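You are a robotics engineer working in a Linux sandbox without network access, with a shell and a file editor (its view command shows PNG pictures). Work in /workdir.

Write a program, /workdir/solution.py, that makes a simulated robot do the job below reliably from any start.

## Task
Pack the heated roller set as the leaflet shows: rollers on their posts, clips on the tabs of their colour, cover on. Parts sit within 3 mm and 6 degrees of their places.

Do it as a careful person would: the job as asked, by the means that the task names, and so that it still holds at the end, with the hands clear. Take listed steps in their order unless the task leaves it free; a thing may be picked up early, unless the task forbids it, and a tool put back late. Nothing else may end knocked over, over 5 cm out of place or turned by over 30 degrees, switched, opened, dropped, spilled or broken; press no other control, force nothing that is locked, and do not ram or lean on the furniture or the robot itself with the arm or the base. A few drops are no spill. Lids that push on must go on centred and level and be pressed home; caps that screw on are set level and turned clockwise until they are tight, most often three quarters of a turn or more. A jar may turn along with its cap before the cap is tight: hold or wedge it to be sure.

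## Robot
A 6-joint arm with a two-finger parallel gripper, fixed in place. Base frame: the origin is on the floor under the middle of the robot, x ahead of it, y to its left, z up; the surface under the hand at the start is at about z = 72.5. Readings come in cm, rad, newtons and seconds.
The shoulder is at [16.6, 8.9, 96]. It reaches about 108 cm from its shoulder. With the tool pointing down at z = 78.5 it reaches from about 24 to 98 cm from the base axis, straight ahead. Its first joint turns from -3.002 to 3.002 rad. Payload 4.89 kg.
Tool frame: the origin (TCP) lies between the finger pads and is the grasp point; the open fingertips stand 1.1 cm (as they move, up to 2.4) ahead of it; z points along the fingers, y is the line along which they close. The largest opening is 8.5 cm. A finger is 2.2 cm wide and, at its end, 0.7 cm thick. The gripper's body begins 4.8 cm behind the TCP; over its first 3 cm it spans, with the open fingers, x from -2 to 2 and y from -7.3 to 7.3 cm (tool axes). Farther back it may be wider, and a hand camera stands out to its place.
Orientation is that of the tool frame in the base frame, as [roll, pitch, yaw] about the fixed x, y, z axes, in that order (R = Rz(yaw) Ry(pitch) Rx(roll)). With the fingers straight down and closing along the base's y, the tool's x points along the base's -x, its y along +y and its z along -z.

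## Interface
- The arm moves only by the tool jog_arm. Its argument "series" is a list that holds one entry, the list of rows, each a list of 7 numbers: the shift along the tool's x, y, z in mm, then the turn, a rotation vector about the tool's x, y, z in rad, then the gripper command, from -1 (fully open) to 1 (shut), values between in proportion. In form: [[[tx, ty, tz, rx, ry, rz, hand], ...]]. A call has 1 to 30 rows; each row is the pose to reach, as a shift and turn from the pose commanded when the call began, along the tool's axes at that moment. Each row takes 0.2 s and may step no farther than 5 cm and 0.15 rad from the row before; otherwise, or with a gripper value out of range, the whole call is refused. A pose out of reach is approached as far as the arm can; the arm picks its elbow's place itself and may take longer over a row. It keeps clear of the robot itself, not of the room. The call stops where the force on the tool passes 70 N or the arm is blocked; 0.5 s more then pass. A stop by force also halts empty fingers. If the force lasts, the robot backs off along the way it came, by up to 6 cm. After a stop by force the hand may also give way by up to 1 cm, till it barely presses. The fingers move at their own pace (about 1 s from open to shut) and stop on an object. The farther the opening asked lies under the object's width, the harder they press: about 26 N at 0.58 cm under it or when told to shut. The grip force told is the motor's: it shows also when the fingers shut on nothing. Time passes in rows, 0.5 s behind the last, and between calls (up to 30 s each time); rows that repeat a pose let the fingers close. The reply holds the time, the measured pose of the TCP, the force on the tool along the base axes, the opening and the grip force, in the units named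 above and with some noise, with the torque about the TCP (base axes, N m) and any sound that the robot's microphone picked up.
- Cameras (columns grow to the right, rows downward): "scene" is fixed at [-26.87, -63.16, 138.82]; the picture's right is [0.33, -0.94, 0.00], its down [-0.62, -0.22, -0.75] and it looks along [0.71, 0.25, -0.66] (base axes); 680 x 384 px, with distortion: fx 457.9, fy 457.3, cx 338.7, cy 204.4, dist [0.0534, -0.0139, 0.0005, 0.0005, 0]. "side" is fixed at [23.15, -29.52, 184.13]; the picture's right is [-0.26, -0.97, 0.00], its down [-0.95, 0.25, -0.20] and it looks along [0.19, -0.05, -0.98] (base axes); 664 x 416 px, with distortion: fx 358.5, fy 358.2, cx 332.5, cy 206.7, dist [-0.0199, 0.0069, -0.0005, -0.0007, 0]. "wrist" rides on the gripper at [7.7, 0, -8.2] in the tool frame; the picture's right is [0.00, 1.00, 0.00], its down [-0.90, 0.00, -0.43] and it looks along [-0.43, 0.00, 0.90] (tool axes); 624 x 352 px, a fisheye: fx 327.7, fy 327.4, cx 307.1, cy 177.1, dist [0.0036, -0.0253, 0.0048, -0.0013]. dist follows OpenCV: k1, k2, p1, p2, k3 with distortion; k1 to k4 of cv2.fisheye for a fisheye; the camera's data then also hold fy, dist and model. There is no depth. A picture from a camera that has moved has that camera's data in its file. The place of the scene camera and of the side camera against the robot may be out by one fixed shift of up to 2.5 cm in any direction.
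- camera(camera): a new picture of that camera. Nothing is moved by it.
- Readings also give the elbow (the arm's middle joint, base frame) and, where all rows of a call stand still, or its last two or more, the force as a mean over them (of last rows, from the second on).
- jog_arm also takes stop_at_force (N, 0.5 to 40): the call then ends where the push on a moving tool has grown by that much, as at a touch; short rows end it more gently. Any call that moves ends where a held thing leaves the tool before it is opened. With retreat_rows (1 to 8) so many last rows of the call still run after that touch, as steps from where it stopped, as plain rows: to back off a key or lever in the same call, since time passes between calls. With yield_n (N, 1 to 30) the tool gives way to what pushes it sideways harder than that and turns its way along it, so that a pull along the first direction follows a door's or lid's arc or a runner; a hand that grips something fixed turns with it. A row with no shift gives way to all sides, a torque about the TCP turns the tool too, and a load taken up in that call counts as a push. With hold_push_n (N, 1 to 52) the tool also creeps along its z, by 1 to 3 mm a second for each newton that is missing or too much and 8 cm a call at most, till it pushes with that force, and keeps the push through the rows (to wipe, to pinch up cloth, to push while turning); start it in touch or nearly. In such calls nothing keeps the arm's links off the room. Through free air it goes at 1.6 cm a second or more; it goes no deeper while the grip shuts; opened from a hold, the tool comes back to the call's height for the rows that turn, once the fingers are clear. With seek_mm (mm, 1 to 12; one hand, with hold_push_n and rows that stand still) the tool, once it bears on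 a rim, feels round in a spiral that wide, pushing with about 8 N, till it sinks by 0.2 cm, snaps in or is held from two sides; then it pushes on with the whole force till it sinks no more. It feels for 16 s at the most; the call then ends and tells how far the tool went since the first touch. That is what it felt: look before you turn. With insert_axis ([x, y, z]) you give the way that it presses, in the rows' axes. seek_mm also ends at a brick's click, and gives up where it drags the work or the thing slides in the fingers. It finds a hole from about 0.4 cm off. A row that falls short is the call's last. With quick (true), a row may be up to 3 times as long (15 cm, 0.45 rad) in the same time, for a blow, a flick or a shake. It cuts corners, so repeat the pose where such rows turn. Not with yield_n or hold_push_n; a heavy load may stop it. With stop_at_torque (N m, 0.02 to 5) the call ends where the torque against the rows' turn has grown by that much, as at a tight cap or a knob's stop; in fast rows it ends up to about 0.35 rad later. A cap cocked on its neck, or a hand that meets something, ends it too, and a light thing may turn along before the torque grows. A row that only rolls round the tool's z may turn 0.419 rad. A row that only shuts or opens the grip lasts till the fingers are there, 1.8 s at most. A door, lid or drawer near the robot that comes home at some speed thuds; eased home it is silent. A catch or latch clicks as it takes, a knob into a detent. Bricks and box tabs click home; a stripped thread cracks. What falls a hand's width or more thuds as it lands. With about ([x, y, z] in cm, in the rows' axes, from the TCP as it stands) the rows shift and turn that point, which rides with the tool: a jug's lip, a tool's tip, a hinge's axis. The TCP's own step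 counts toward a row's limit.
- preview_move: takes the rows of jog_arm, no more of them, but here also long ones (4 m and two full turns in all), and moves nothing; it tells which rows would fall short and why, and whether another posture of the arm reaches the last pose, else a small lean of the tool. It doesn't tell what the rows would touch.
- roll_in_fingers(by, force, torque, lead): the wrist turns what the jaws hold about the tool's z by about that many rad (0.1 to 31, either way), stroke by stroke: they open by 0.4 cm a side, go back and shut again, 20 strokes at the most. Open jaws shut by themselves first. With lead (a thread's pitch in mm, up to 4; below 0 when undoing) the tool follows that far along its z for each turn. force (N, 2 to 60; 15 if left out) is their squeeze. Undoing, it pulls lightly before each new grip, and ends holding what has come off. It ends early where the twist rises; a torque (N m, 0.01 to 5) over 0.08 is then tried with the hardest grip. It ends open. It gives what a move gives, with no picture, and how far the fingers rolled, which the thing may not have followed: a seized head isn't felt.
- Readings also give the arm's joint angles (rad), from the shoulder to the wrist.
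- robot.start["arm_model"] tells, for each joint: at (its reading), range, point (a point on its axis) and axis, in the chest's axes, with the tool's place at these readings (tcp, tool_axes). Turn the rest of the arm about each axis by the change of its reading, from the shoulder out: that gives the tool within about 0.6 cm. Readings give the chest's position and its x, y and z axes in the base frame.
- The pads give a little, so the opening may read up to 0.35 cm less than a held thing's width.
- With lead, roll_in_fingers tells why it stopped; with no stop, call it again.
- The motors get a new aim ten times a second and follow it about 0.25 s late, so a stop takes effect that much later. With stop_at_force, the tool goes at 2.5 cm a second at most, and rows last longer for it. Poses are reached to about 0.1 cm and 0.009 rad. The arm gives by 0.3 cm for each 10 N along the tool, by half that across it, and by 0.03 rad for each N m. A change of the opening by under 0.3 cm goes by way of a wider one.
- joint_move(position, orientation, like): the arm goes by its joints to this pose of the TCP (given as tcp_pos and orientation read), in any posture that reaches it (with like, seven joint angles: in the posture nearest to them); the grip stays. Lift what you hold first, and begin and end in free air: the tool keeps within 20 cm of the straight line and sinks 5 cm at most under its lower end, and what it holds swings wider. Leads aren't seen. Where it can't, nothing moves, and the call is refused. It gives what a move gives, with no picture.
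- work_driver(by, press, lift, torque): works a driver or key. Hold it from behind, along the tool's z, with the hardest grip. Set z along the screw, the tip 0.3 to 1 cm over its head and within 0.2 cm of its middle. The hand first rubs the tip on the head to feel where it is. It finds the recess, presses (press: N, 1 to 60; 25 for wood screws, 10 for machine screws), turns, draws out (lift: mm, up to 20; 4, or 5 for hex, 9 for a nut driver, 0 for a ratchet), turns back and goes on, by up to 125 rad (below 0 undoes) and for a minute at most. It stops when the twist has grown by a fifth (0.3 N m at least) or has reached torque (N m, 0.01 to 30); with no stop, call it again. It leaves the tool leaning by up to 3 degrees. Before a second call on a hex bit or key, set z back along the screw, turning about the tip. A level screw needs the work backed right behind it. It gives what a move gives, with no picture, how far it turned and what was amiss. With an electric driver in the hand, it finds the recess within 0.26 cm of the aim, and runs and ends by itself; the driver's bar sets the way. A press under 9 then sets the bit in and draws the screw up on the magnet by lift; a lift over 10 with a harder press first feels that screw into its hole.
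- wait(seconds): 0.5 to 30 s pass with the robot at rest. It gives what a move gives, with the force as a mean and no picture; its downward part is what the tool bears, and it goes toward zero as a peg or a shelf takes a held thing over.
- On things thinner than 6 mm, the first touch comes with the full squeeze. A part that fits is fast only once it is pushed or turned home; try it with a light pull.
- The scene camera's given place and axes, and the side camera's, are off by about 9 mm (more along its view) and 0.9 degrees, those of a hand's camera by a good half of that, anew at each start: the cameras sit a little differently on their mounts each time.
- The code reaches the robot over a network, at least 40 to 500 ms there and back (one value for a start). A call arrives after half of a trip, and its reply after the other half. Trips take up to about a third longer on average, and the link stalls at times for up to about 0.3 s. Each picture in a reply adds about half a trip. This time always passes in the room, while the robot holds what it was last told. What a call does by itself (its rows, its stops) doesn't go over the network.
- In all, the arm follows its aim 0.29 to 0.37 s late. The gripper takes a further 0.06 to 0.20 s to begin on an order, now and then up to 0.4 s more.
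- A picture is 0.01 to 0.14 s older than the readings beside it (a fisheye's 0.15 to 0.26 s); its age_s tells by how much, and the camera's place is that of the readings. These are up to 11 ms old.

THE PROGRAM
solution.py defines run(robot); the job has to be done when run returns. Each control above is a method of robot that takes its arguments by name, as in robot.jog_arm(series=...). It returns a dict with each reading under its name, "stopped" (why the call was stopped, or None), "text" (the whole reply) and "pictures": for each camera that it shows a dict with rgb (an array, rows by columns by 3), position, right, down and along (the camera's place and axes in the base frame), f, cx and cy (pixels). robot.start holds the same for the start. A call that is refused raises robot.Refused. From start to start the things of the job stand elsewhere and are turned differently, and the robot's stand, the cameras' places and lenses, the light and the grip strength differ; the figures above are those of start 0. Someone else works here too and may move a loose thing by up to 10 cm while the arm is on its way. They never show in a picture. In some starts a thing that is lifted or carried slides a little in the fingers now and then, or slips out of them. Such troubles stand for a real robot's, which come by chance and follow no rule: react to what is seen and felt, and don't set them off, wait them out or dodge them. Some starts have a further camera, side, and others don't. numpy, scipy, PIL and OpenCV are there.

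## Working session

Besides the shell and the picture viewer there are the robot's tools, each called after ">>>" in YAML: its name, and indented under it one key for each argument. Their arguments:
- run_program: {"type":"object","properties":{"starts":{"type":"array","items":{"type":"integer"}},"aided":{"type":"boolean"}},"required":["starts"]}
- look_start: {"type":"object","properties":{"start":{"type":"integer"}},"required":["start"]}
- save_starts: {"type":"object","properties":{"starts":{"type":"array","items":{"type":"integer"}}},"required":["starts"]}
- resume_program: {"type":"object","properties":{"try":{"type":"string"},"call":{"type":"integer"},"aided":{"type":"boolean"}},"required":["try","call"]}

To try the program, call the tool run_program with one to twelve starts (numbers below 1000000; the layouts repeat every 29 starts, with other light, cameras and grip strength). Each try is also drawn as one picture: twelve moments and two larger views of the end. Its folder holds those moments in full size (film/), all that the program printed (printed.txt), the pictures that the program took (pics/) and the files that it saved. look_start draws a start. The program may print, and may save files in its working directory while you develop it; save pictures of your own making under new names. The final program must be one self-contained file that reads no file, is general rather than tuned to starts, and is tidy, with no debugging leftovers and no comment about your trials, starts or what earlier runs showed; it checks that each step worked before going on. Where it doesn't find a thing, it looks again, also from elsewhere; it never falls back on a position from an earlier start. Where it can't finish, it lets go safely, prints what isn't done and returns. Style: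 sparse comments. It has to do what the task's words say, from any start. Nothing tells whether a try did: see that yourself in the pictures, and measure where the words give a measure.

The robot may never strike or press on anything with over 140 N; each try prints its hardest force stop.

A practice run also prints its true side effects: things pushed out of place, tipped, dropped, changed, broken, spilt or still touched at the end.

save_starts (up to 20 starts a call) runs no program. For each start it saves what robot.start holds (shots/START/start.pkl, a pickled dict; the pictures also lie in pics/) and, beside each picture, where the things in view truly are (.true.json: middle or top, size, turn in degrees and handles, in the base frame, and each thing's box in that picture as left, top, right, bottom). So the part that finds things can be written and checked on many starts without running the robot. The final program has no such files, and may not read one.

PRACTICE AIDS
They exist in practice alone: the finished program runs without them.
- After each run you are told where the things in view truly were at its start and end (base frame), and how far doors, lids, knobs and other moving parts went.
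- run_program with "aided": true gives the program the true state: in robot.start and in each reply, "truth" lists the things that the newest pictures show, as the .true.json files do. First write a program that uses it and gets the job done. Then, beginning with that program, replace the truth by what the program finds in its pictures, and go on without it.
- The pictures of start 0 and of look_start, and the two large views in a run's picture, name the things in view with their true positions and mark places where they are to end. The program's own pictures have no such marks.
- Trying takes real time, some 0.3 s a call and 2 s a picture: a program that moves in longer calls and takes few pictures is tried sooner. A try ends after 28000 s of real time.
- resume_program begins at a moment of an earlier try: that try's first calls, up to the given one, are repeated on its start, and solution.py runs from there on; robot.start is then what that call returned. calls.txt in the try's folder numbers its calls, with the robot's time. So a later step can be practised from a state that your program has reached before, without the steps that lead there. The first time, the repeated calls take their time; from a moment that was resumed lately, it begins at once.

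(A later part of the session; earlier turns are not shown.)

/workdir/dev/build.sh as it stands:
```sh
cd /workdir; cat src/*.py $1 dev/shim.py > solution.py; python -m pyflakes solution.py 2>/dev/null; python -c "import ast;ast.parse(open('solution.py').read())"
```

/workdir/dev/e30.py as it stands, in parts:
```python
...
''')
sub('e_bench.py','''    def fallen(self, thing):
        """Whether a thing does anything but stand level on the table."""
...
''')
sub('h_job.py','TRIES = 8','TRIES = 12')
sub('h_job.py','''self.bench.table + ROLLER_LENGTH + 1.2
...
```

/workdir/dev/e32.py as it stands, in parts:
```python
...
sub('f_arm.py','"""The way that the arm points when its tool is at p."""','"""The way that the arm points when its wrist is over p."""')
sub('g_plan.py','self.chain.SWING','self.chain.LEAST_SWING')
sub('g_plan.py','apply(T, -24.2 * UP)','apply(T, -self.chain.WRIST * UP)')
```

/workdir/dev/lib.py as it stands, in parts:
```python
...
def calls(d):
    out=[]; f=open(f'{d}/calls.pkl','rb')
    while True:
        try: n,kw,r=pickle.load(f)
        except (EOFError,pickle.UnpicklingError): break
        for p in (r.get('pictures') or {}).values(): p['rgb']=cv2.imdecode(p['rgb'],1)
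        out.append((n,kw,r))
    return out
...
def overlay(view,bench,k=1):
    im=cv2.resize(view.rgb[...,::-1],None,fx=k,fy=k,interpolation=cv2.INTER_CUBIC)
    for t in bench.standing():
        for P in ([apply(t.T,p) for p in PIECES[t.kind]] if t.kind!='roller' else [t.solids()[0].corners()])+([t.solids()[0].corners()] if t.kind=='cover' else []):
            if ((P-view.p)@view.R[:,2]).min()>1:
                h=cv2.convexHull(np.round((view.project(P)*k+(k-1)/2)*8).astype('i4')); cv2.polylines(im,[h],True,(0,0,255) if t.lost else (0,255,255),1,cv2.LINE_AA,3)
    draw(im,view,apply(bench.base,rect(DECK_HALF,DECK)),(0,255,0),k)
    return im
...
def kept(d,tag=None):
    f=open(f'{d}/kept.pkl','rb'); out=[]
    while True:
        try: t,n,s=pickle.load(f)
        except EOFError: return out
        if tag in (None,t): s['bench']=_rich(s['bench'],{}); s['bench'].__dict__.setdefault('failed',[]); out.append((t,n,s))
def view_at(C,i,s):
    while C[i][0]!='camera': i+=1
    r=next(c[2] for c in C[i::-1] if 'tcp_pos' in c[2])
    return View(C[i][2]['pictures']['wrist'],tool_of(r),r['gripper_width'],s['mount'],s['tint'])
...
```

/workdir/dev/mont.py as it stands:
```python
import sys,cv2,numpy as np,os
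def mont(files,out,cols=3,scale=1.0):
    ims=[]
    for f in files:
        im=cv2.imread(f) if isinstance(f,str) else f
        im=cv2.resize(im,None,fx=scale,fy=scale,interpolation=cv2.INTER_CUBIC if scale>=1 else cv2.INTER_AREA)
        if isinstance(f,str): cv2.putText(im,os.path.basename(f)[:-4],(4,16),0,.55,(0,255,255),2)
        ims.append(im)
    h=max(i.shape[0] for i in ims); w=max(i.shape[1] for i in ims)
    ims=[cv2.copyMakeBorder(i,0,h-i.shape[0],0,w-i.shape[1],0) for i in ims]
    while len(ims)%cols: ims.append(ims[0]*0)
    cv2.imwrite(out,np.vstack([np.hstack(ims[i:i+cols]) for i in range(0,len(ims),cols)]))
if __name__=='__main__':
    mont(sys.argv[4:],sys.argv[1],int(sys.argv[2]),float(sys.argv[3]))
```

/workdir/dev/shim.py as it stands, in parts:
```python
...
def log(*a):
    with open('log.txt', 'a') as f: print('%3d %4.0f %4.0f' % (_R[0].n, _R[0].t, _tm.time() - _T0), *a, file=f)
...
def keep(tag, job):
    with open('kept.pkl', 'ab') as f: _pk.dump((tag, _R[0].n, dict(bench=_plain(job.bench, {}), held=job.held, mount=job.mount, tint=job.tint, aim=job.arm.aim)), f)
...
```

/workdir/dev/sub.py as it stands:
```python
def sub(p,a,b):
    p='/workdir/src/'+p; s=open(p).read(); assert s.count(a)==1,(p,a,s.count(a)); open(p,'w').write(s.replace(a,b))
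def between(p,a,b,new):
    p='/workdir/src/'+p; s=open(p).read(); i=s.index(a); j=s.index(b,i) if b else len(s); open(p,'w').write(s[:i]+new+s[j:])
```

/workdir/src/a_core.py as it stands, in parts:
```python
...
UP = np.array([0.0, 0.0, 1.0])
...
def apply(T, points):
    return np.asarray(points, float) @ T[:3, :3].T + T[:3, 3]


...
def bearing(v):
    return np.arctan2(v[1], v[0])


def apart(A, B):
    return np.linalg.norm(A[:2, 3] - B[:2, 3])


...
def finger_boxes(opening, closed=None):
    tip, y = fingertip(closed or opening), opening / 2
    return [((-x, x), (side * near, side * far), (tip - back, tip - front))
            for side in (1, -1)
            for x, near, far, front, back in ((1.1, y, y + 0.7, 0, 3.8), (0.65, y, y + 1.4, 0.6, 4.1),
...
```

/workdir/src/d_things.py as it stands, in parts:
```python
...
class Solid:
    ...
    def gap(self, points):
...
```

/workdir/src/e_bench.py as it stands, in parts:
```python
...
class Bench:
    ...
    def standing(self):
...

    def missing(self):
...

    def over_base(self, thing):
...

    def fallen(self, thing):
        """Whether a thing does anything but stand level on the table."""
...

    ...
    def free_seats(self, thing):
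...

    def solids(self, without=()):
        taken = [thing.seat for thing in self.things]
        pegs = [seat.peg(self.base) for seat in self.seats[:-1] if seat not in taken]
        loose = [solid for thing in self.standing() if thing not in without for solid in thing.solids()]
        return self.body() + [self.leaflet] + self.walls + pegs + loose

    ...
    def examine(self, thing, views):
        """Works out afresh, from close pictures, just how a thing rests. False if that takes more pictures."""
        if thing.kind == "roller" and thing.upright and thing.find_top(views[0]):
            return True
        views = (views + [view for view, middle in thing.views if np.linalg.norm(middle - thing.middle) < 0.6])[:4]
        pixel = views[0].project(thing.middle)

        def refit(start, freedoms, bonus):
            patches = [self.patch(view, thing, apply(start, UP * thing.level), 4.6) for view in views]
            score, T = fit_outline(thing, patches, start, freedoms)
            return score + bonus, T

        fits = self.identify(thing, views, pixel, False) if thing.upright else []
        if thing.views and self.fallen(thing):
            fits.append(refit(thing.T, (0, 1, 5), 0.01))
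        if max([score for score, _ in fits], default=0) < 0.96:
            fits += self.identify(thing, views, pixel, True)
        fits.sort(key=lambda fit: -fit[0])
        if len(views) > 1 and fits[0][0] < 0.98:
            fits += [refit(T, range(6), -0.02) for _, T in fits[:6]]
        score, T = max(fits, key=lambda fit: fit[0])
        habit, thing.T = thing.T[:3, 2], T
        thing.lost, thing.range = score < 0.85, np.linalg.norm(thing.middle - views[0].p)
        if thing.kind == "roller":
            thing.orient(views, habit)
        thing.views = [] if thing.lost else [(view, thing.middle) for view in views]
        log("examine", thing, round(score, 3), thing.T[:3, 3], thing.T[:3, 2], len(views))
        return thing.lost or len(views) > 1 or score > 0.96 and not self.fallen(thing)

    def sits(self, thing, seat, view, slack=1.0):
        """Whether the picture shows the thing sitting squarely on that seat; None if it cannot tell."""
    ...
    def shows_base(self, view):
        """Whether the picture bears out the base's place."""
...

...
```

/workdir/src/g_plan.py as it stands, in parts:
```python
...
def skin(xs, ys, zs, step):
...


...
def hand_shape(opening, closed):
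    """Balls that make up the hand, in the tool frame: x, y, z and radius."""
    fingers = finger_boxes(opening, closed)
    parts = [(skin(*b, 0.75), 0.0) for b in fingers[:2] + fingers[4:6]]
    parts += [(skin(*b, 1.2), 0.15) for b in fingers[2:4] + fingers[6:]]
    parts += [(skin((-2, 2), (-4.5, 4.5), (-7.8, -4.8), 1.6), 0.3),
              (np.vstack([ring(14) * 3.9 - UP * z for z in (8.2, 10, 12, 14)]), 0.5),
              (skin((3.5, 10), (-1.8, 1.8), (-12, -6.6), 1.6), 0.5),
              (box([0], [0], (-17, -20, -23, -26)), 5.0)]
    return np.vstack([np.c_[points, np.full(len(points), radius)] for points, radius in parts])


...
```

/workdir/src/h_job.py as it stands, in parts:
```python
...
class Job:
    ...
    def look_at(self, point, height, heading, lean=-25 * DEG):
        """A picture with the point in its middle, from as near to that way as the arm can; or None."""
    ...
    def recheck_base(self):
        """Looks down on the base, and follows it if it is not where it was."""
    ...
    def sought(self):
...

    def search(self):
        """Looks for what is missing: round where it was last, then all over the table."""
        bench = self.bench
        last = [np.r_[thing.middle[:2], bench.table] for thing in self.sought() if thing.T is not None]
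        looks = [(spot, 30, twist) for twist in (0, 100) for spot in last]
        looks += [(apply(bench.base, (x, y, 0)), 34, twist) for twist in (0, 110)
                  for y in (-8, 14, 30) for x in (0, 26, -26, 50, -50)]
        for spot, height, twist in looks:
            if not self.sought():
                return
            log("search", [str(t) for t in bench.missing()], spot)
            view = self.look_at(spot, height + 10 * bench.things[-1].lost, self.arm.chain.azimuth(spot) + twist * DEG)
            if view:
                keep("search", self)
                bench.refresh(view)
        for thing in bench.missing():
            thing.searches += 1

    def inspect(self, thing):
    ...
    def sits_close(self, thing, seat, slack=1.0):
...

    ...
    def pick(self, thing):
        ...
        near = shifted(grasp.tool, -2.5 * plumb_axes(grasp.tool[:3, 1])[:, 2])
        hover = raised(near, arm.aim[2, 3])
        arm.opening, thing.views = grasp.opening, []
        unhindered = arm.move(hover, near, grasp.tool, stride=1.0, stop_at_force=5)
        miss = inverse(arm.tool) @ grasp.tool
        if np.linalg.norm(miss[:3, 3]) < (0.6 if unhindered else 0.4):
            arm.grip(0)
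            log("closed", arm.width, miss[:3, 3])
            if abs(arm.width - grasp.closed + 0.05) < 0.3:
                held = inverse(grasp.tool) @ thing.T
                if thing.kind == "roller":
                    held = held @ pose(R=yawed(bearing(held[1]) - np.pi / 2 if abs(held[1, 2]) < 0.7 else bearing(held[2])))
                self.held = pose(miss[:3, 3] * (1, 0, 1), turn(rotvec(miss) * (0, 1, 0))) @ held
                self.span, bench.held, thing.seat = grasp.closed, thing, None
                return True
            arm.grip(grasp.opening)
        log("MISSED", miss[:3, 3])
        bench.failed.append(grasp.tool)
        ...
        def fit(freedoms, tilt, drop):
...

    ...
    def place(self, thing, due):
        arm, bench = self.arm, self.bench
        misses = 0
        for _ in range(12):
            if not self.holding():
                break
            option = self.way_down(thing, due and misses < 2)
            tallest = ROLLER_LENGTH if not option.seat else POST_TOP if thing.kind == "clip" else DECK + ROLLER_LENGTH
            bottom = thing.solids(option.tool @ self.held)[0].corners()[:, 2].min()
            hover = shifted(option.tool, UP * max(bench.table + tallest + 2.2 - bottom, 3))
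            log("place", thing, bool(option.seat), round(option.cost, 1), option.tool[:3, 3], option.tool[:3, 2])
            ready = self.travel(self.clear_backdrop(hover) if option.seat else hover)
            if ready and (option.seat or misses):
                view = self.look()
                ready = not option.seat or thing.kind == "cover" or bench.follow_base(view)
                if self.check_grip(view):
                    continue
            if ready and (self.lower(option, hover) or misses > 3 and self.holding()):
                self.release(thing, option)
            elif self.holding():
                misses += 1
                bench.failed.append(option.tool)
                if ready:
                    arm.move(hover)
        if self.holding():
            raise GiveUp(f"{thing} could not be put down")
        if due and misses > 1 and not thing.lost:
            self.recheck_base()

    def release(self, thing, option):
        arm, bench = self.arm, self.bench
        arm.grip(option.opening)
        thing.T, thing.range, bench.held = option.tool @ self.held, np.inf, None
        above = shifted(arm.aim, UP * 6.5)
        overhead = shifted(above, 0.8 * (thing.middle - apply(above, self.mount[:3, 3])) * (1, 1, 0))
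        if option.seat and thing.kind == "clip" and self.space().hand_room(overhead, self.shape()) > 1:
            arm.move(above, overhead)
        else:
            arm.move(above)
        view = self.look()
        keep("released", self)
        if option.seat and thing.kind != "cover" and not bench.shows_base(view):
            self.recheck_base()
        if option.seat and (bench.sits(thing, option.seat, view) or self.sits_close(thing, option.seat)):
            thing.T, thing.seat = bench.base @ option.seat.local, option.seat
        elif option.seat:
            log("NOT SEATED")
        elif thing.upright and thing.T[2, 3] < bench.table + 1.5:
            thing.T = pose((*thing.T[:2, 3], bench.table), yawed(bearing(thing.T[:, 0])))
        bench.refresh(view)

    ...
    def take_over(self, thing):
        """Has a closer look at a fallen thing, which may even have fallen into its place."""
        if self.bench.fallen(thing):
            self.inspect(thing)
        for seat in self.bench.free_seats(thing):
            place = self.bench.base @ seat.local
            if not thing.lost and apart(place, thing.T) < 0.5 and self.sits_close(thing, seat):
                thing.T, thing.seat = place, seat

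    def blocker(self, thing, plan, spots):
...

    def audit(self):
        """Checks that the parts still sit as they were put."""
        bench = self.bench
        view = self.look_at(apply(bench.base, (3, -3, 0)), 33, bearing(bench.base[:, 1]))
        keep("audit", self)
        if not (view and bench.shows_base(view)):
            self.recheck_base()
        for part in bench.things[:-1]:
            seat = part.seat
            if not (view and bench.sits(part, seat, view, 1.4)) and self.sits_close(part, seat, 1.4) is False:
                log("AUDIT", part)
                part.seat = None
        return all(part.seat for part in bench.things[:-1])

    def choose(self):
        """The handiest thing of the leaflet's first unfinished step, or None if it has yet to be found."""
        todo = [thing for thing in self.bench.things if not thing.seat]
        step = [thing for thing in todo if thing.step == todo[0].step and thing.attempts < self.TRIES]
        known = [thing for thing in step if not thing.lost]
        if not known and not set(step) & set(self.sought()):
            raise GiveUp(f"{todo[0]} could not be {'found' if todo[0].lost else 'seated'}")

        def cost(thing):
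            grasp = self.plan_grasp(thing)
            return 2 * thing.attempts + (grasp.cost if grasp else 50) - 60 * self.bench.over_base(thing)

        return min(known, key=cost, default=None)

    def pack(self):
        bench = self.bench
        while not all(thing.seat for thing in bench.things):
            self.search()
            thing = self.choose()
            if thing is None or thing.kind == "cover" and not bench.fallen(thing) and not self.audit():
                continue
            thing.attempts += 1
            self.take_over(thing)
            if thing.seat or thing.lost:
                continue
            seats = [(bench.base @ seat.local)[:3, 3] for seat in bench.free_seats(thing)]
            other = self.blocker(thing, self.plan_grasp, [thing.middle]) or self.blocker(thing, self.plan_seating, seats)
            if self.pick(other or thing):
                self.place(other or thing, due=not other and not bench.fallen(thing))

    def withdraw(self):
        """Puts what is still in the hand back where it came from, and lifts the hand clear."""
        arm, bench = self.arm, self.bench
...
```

```bash
cd /workdir; for s in 202 205 206 207; do echo "== $s"; grep -B4 -A0 -E "MISSED|BASE MOVED" runs/017_start$s/log.txt | grep -E "examine|grasp|closed|MISSED|BASE" | awk '{$2="";$3="";print}' | cut -c1-120; done; cd dev; cat > q29.py <<'E'
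from lib import *
ims=[]
for s,ns in ((205,(378,379)),(202,(394,395)),(207,(400,401)),(206,(142,143))):
    d=f'/workdir/runs/017_start{s}'; C=calls(d)
    K=[k for k in kept(d,'approach') if k[1] in ns]
    K2=[k for k in kept(d) if k[1]>max(ns)][0]
    t,n,st=K[-1]; v=view_at(C,n,st); ims.append(overlay(v,K2[2]['bench']))
    r=C[n+1][2]; print(s,n,r['contact_force'],r['tcp_pos'],r['stopped'] and r['stopped'][:40],len(C[n+1][1]['series'][0]))
cv2.imwrite('/workdir/view/a.png',np.vstack([np.hstack(ims[:2]),np.hstack(ims[2:4])]))
E
python q29.py
```

```text
== 202
92   examine a purple clip 0.972 [ 75.04 -22.43 73.48] [-0.75 0.66 0. ] 3
94   examine a purple clip 0.985 [ 75.04 -22.44 73.48] [-0.75 0.66 0. ] 4
94   grasp a purple clip 7.4 [ 72.45 -20.17 75.41] [ 0.5 -0.44 -0.74] 3.2
96   closed 0.0 [-0.07 -0.06 -0.01]
97   MISSED [-0.07 -0.06 -0.01]
391   examine the cover 0.978 [ 40.36 -45.77 77.58] [0. 0. 1.] 3
393   examine the cover 0.966 [ 40.35 -45.78 77.58] [0. 0. 1.] 4
393   grasp the cover 0.1 [ 40.35 -45.78 88.09] [ 0. 0. -1.] 3.0
395   closed 2.11 [0.02 0.08 0.29]
396   MISSED [0.02 0.08 0.29]
406   examine the cover 0.972 [ 40.37 -45.79 77.58] [0. 0. 1.] 3
408   examine the cover 0.964 [ 40.38 -45.78 77.58] [0. 0. 1.] 4
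408   grasp the cover 2.3 [ 39.91 -46.42 88.36] [ 0.21 0.29 -0.93] 3.0
410   closed 2.15 [-0.13 -0.03 0.26]
411   MISSED [-0.13 -0.03 0.26]
479   examine a teal clip 1.014 [ 29.87 -69.86 72.58] [0. 0. 1.] 1
479   grasp a teal clip 0.0 [ 29.87 -69.86 76.08] [ 0. 0. -1.] 3.2
481   closed 1.82 [ 0.06 0.06 -0.06]
483   BASE MOVED 0.7657323060122938 [16 0 16 59]
== 205
58   examine a pink clip 0.875 [ 57.93 -45.99 77.73] [-0.35 -0.94 -0.03] 3
60   examine a pink clip 0.898 [ 57.88 -46. 77.73] [-0.32 -0.95 -0.03] 4
60   grasp a pink clip 31.5 [ 57.55 -48.97 79.89] [-0.08 0.52 -0.85] 3.2
61   MISSED [ 1.06 -0.06 2.24]
375   examine the cover 0.984 [ 57.74 -41.18 75.6 ] [0. 0. 1.] 3
377   examine the cover 0.979 [ 57.74 -41.13 75.6 ] [0. 0. 1.] 4
377   grasp the cover 0.7 [ 57.74 -41.13 86.11] [ 0. 0. -1.] 3.0
379   closed 1.99 [-0.04 0.02 0.23]
380   MISSED [-0.04 0.02 0.23]
390   examine the cover 0.972 [ 57.81 -41.37 75.6 ] [0. 0. 1.] 3
392   examine the cover 0.967 [ 57.79 -41.3 75.6 ] [0. 0. 1.] 4
392   grasp the cover 2.8 [ 58.38 -40.77 86.39] [-0.26 -0.24 -0.93] 3.0
394   closed 1.97 [-0.04 0.05 0.08]
395   MISSED [-0.04 0.05 0.08]
404   examine the cover 0.976 [ 57.54 -41.57 75.6 ] [0. 0. 1.] 3
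406   examine the cover 0.967 [ 57.52 -41.49 75.6 ] [0. 0. 1.] 4
406   grasp the cover 3.0 [ 56.97 -42.07 86.39] [ 0.25 0.26 -0.93] 3.0
408   closed 2.0 [0.06 0.06 0.24]
409   MISSED [0.06 0.06 0.24]
419   examine the cover 0.975 [ 57.74 -41.76 75.6 ] [0. 0. 1.] 3
421   examine the cover 0.966 [ 57.72 -41.68 75.6 ] [0. 0. 1.] 4
421   grasp the cover 4.3 [ 58.73 -40.6 86.42] [-0.39 -0.42 -0.82] 3.0
423   closed 1.96 [ 0.06 -0.05 0.05]
424   MISSED [ 0.06 -0.05 0.05]
== 206
141   examine a purple roller 0.976 [ 54.25 -36.7 78.19] [-0.89 0.46 0. ] 3
143   examine a purple roller 0.981 [ 54.22 -36.73 78.19] [-0.88 0.47 0. ] 4
143   grasp a purple roller 7.9 [ 48.84 -33.85 79.55] [ 0.73 -0.39 -0.56] 5.0
144   MISSED [1.02 0.05 0.68]
152   examine a purple roller 0.974 [ 54.25 -36.7 78.19] [-0.89 0.46 0. ] 3
154   examine a purple roller 0.978 [ 54.25 -36.7 78.19] [-0.89 0.46 0. ] 4
154   grasp a purple roller 16.1 [ 48.82 -33.91 79.55] [ 0.74 -0.38 -0.56] 5.0
155   MISSED [ 0.87 -0.06 0.66]
== 207
397   examine the cover 0.968 [ 46.01 -33.01 76.63] [-0.31 0.22 0.93] 3
399   examine the cover 0.989 [ 46. -33.02 76.63] [-0.31 0.22 0.93] 4
399   grasp the cover 0.2 [ 42.75 -30.73 86.36] [ 0.31 -0.22 -0.93] 3.0
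401   closed 1.86 [ 0.1 -0. 0.07]
402   MISSED [ 0.1 -0. 0.07]Traceback (most recent call last):
  File "/workdir/dev/q29.py", line 7, in <module>
    t,n,st=K[-1]; v=view_at(C,n,st); ims.append(overlay(v,K2[2]['bench']))
           ~^^^^
IndexError: list index out of range
```

View /workdir/view/a.png

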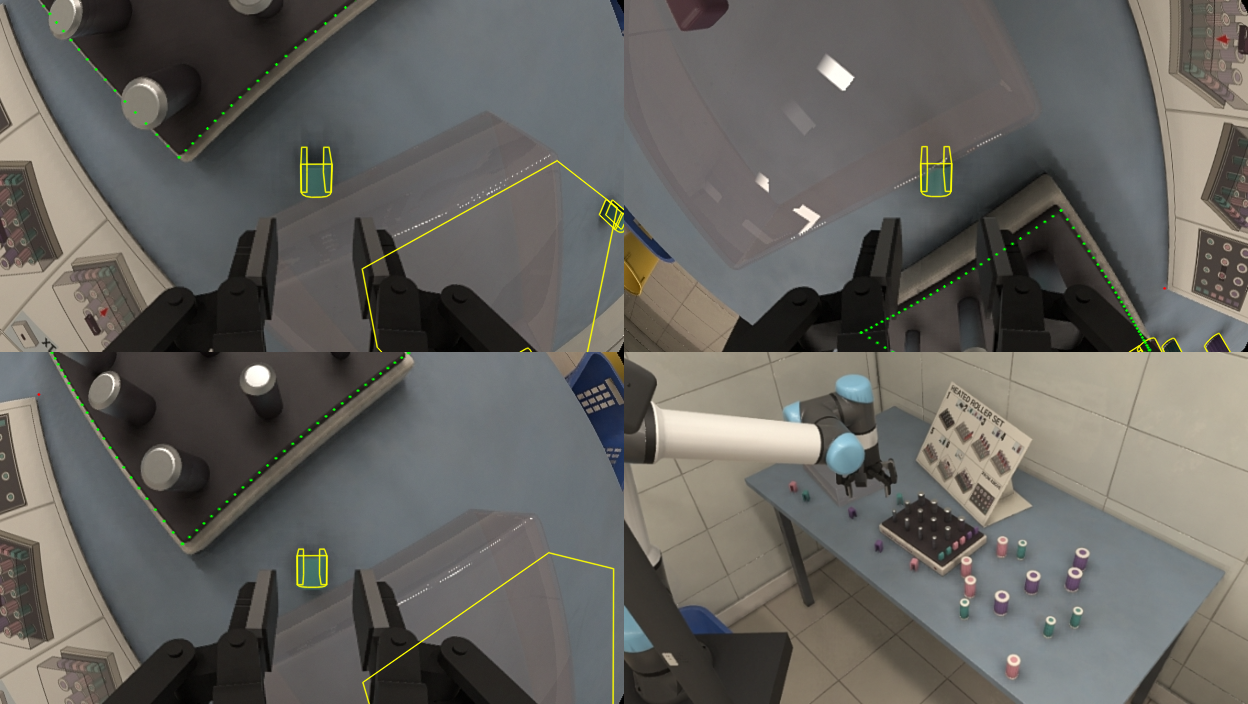

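```bash
cd /workdir/dev; cat > e33.py <<'E'
from sub import *
sub('g_plan.py','''    parts = [(skin(*b, 0.75), 0.0) for b in fingers[:2] + fingers[4:6]]
''','''    pads = finger_boxes(closed)[::4] if closed else []
    parts = [(skin(*b, 0.75), 0.0) for b in fingers[:2] + fingers[4:6] + pads]
''')
sub('e_bench.py','''            fits += [refit(T, range(6), -0.02) for _, T in fits[:6]]
        score, T = max(fits, key=lambda fit: fit[0])
''','''            askew = thing.kind == "cover" and self.over_base(thing)
            fits += [refit(T, range(6), 0.03 if askew else -0.02) for _, T in fits[:6]]
        rivals = [other.solids()[-1] for other in self.standing() if other is not thing and not other.lost]
        score, T = max(((score * all(rival.gap(apply(T, UP * thing.level)) > 0 for rival in rivals), T) for score, T in fits),
                       key=lambda fit: fit[0])
''')
sub('e_bench.py','''        if len(views) > 1 and fits[0][0] < 0.98:
            askew = thing.kind == "cover" and self.over_base(thing)
''','''        askew = thing.kind == "cover" and self.over_base(thing)
        if len(views) > 1 and (askew or fits[0][0] < 0.98):
''')
sub('h_job.py','''            if abs(arm.width - grasp.closed + 0.05) < 0.3:
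''','''            if -0.35 < arm.width - grasp.closed < (0.8 if thing.kind == "cover" and bench.fallen(thing) else 0.25):
''')
between('h_job.py','    def audit(self):','    def choose(self):','''    def audit(self):
        """Checks which seats are taken. True if all parts sit on theirs."""
        bench = self.bench
        *parts, cover = bench.things
        if cover in bench.standing() and bench.over_base(cover):
            return False
        view = self.look_at(apply(bench.base, (3, -3, 0)), 33, bearing(bench.base[:, 1]))
        keep("audit", self)
        if not (view and bench.shows_base(view)):
            self.recheck_base()
        for part in parts:
            seat = part.seat
            if seat and not (view and bench.sits(part, seat, view, 1.4)) and self.sits_close(part, seat, 1.4) is False:
                log("AUDIT", part)
                part.seat = None
        for part in parts:
            if view and not part.seat and (part.lost or bench.over_base(part)):
                for seat in bench.free_seats(part):
                    if not part.seat and bench.sits(part, seat, view) and self.sits_close(part, seat):
                        log("AUDIT TAKEN", part)
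                        bench.assign(part, seat)
        return all(part.seat for part in parts)

''')
sub('e_bench.py','''    def solids(self, without=()):''','''    def assign(self, thing, seat):
        thing.T, thing.seat, thing.lost = self.base @ seat.local, seat, False

    def solids(self, without=()):''')
sub('h_job.py','''            thing.T, thing.seat = bench.base @ option.seat.local, option.seat
''','''            bench.assign(thing, option.seat)
''')
sub('h_job.py','''            place = self.bench.base @ seat.local
            if not thing.lost and apart(place, thing.T) < 0.5 and self.sits_close(thing, seat):
                thing.T, thing.seat = place, seat
''','''            if not thing.lost and apart(self.bench.base @ seat.local, thing.T) < 0.5 and self.sits_close(thing, seat):
                self.bench.assign(thing, seat)
''')
sub('h_job.py','''        if due and misses > 1 and not thing.lost:
            self.recheck_base()
''','''        if due and misses > 1 and not thing.lost:
            self.audit()
''')
sub('h_job.py','''        for thing in bench.missing():
            thing.searches += 1
''','''        if self.sought():
            self.audit()
        for thing in bench.missing():
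            thing.searches += 1
''')
sub('h_job.py','''                self.place(other or thing, due=not other and not bench.fallen(thing))
''','''                self.place(other or thing, due=not other and not bench.fallen(thing))
            if thing.attempts % 4 == 0 and not thing.seat:
                self.audit()
''')
E
python e33.py; cd ..; sh dev/build.sh
```

```text
(no output)
```

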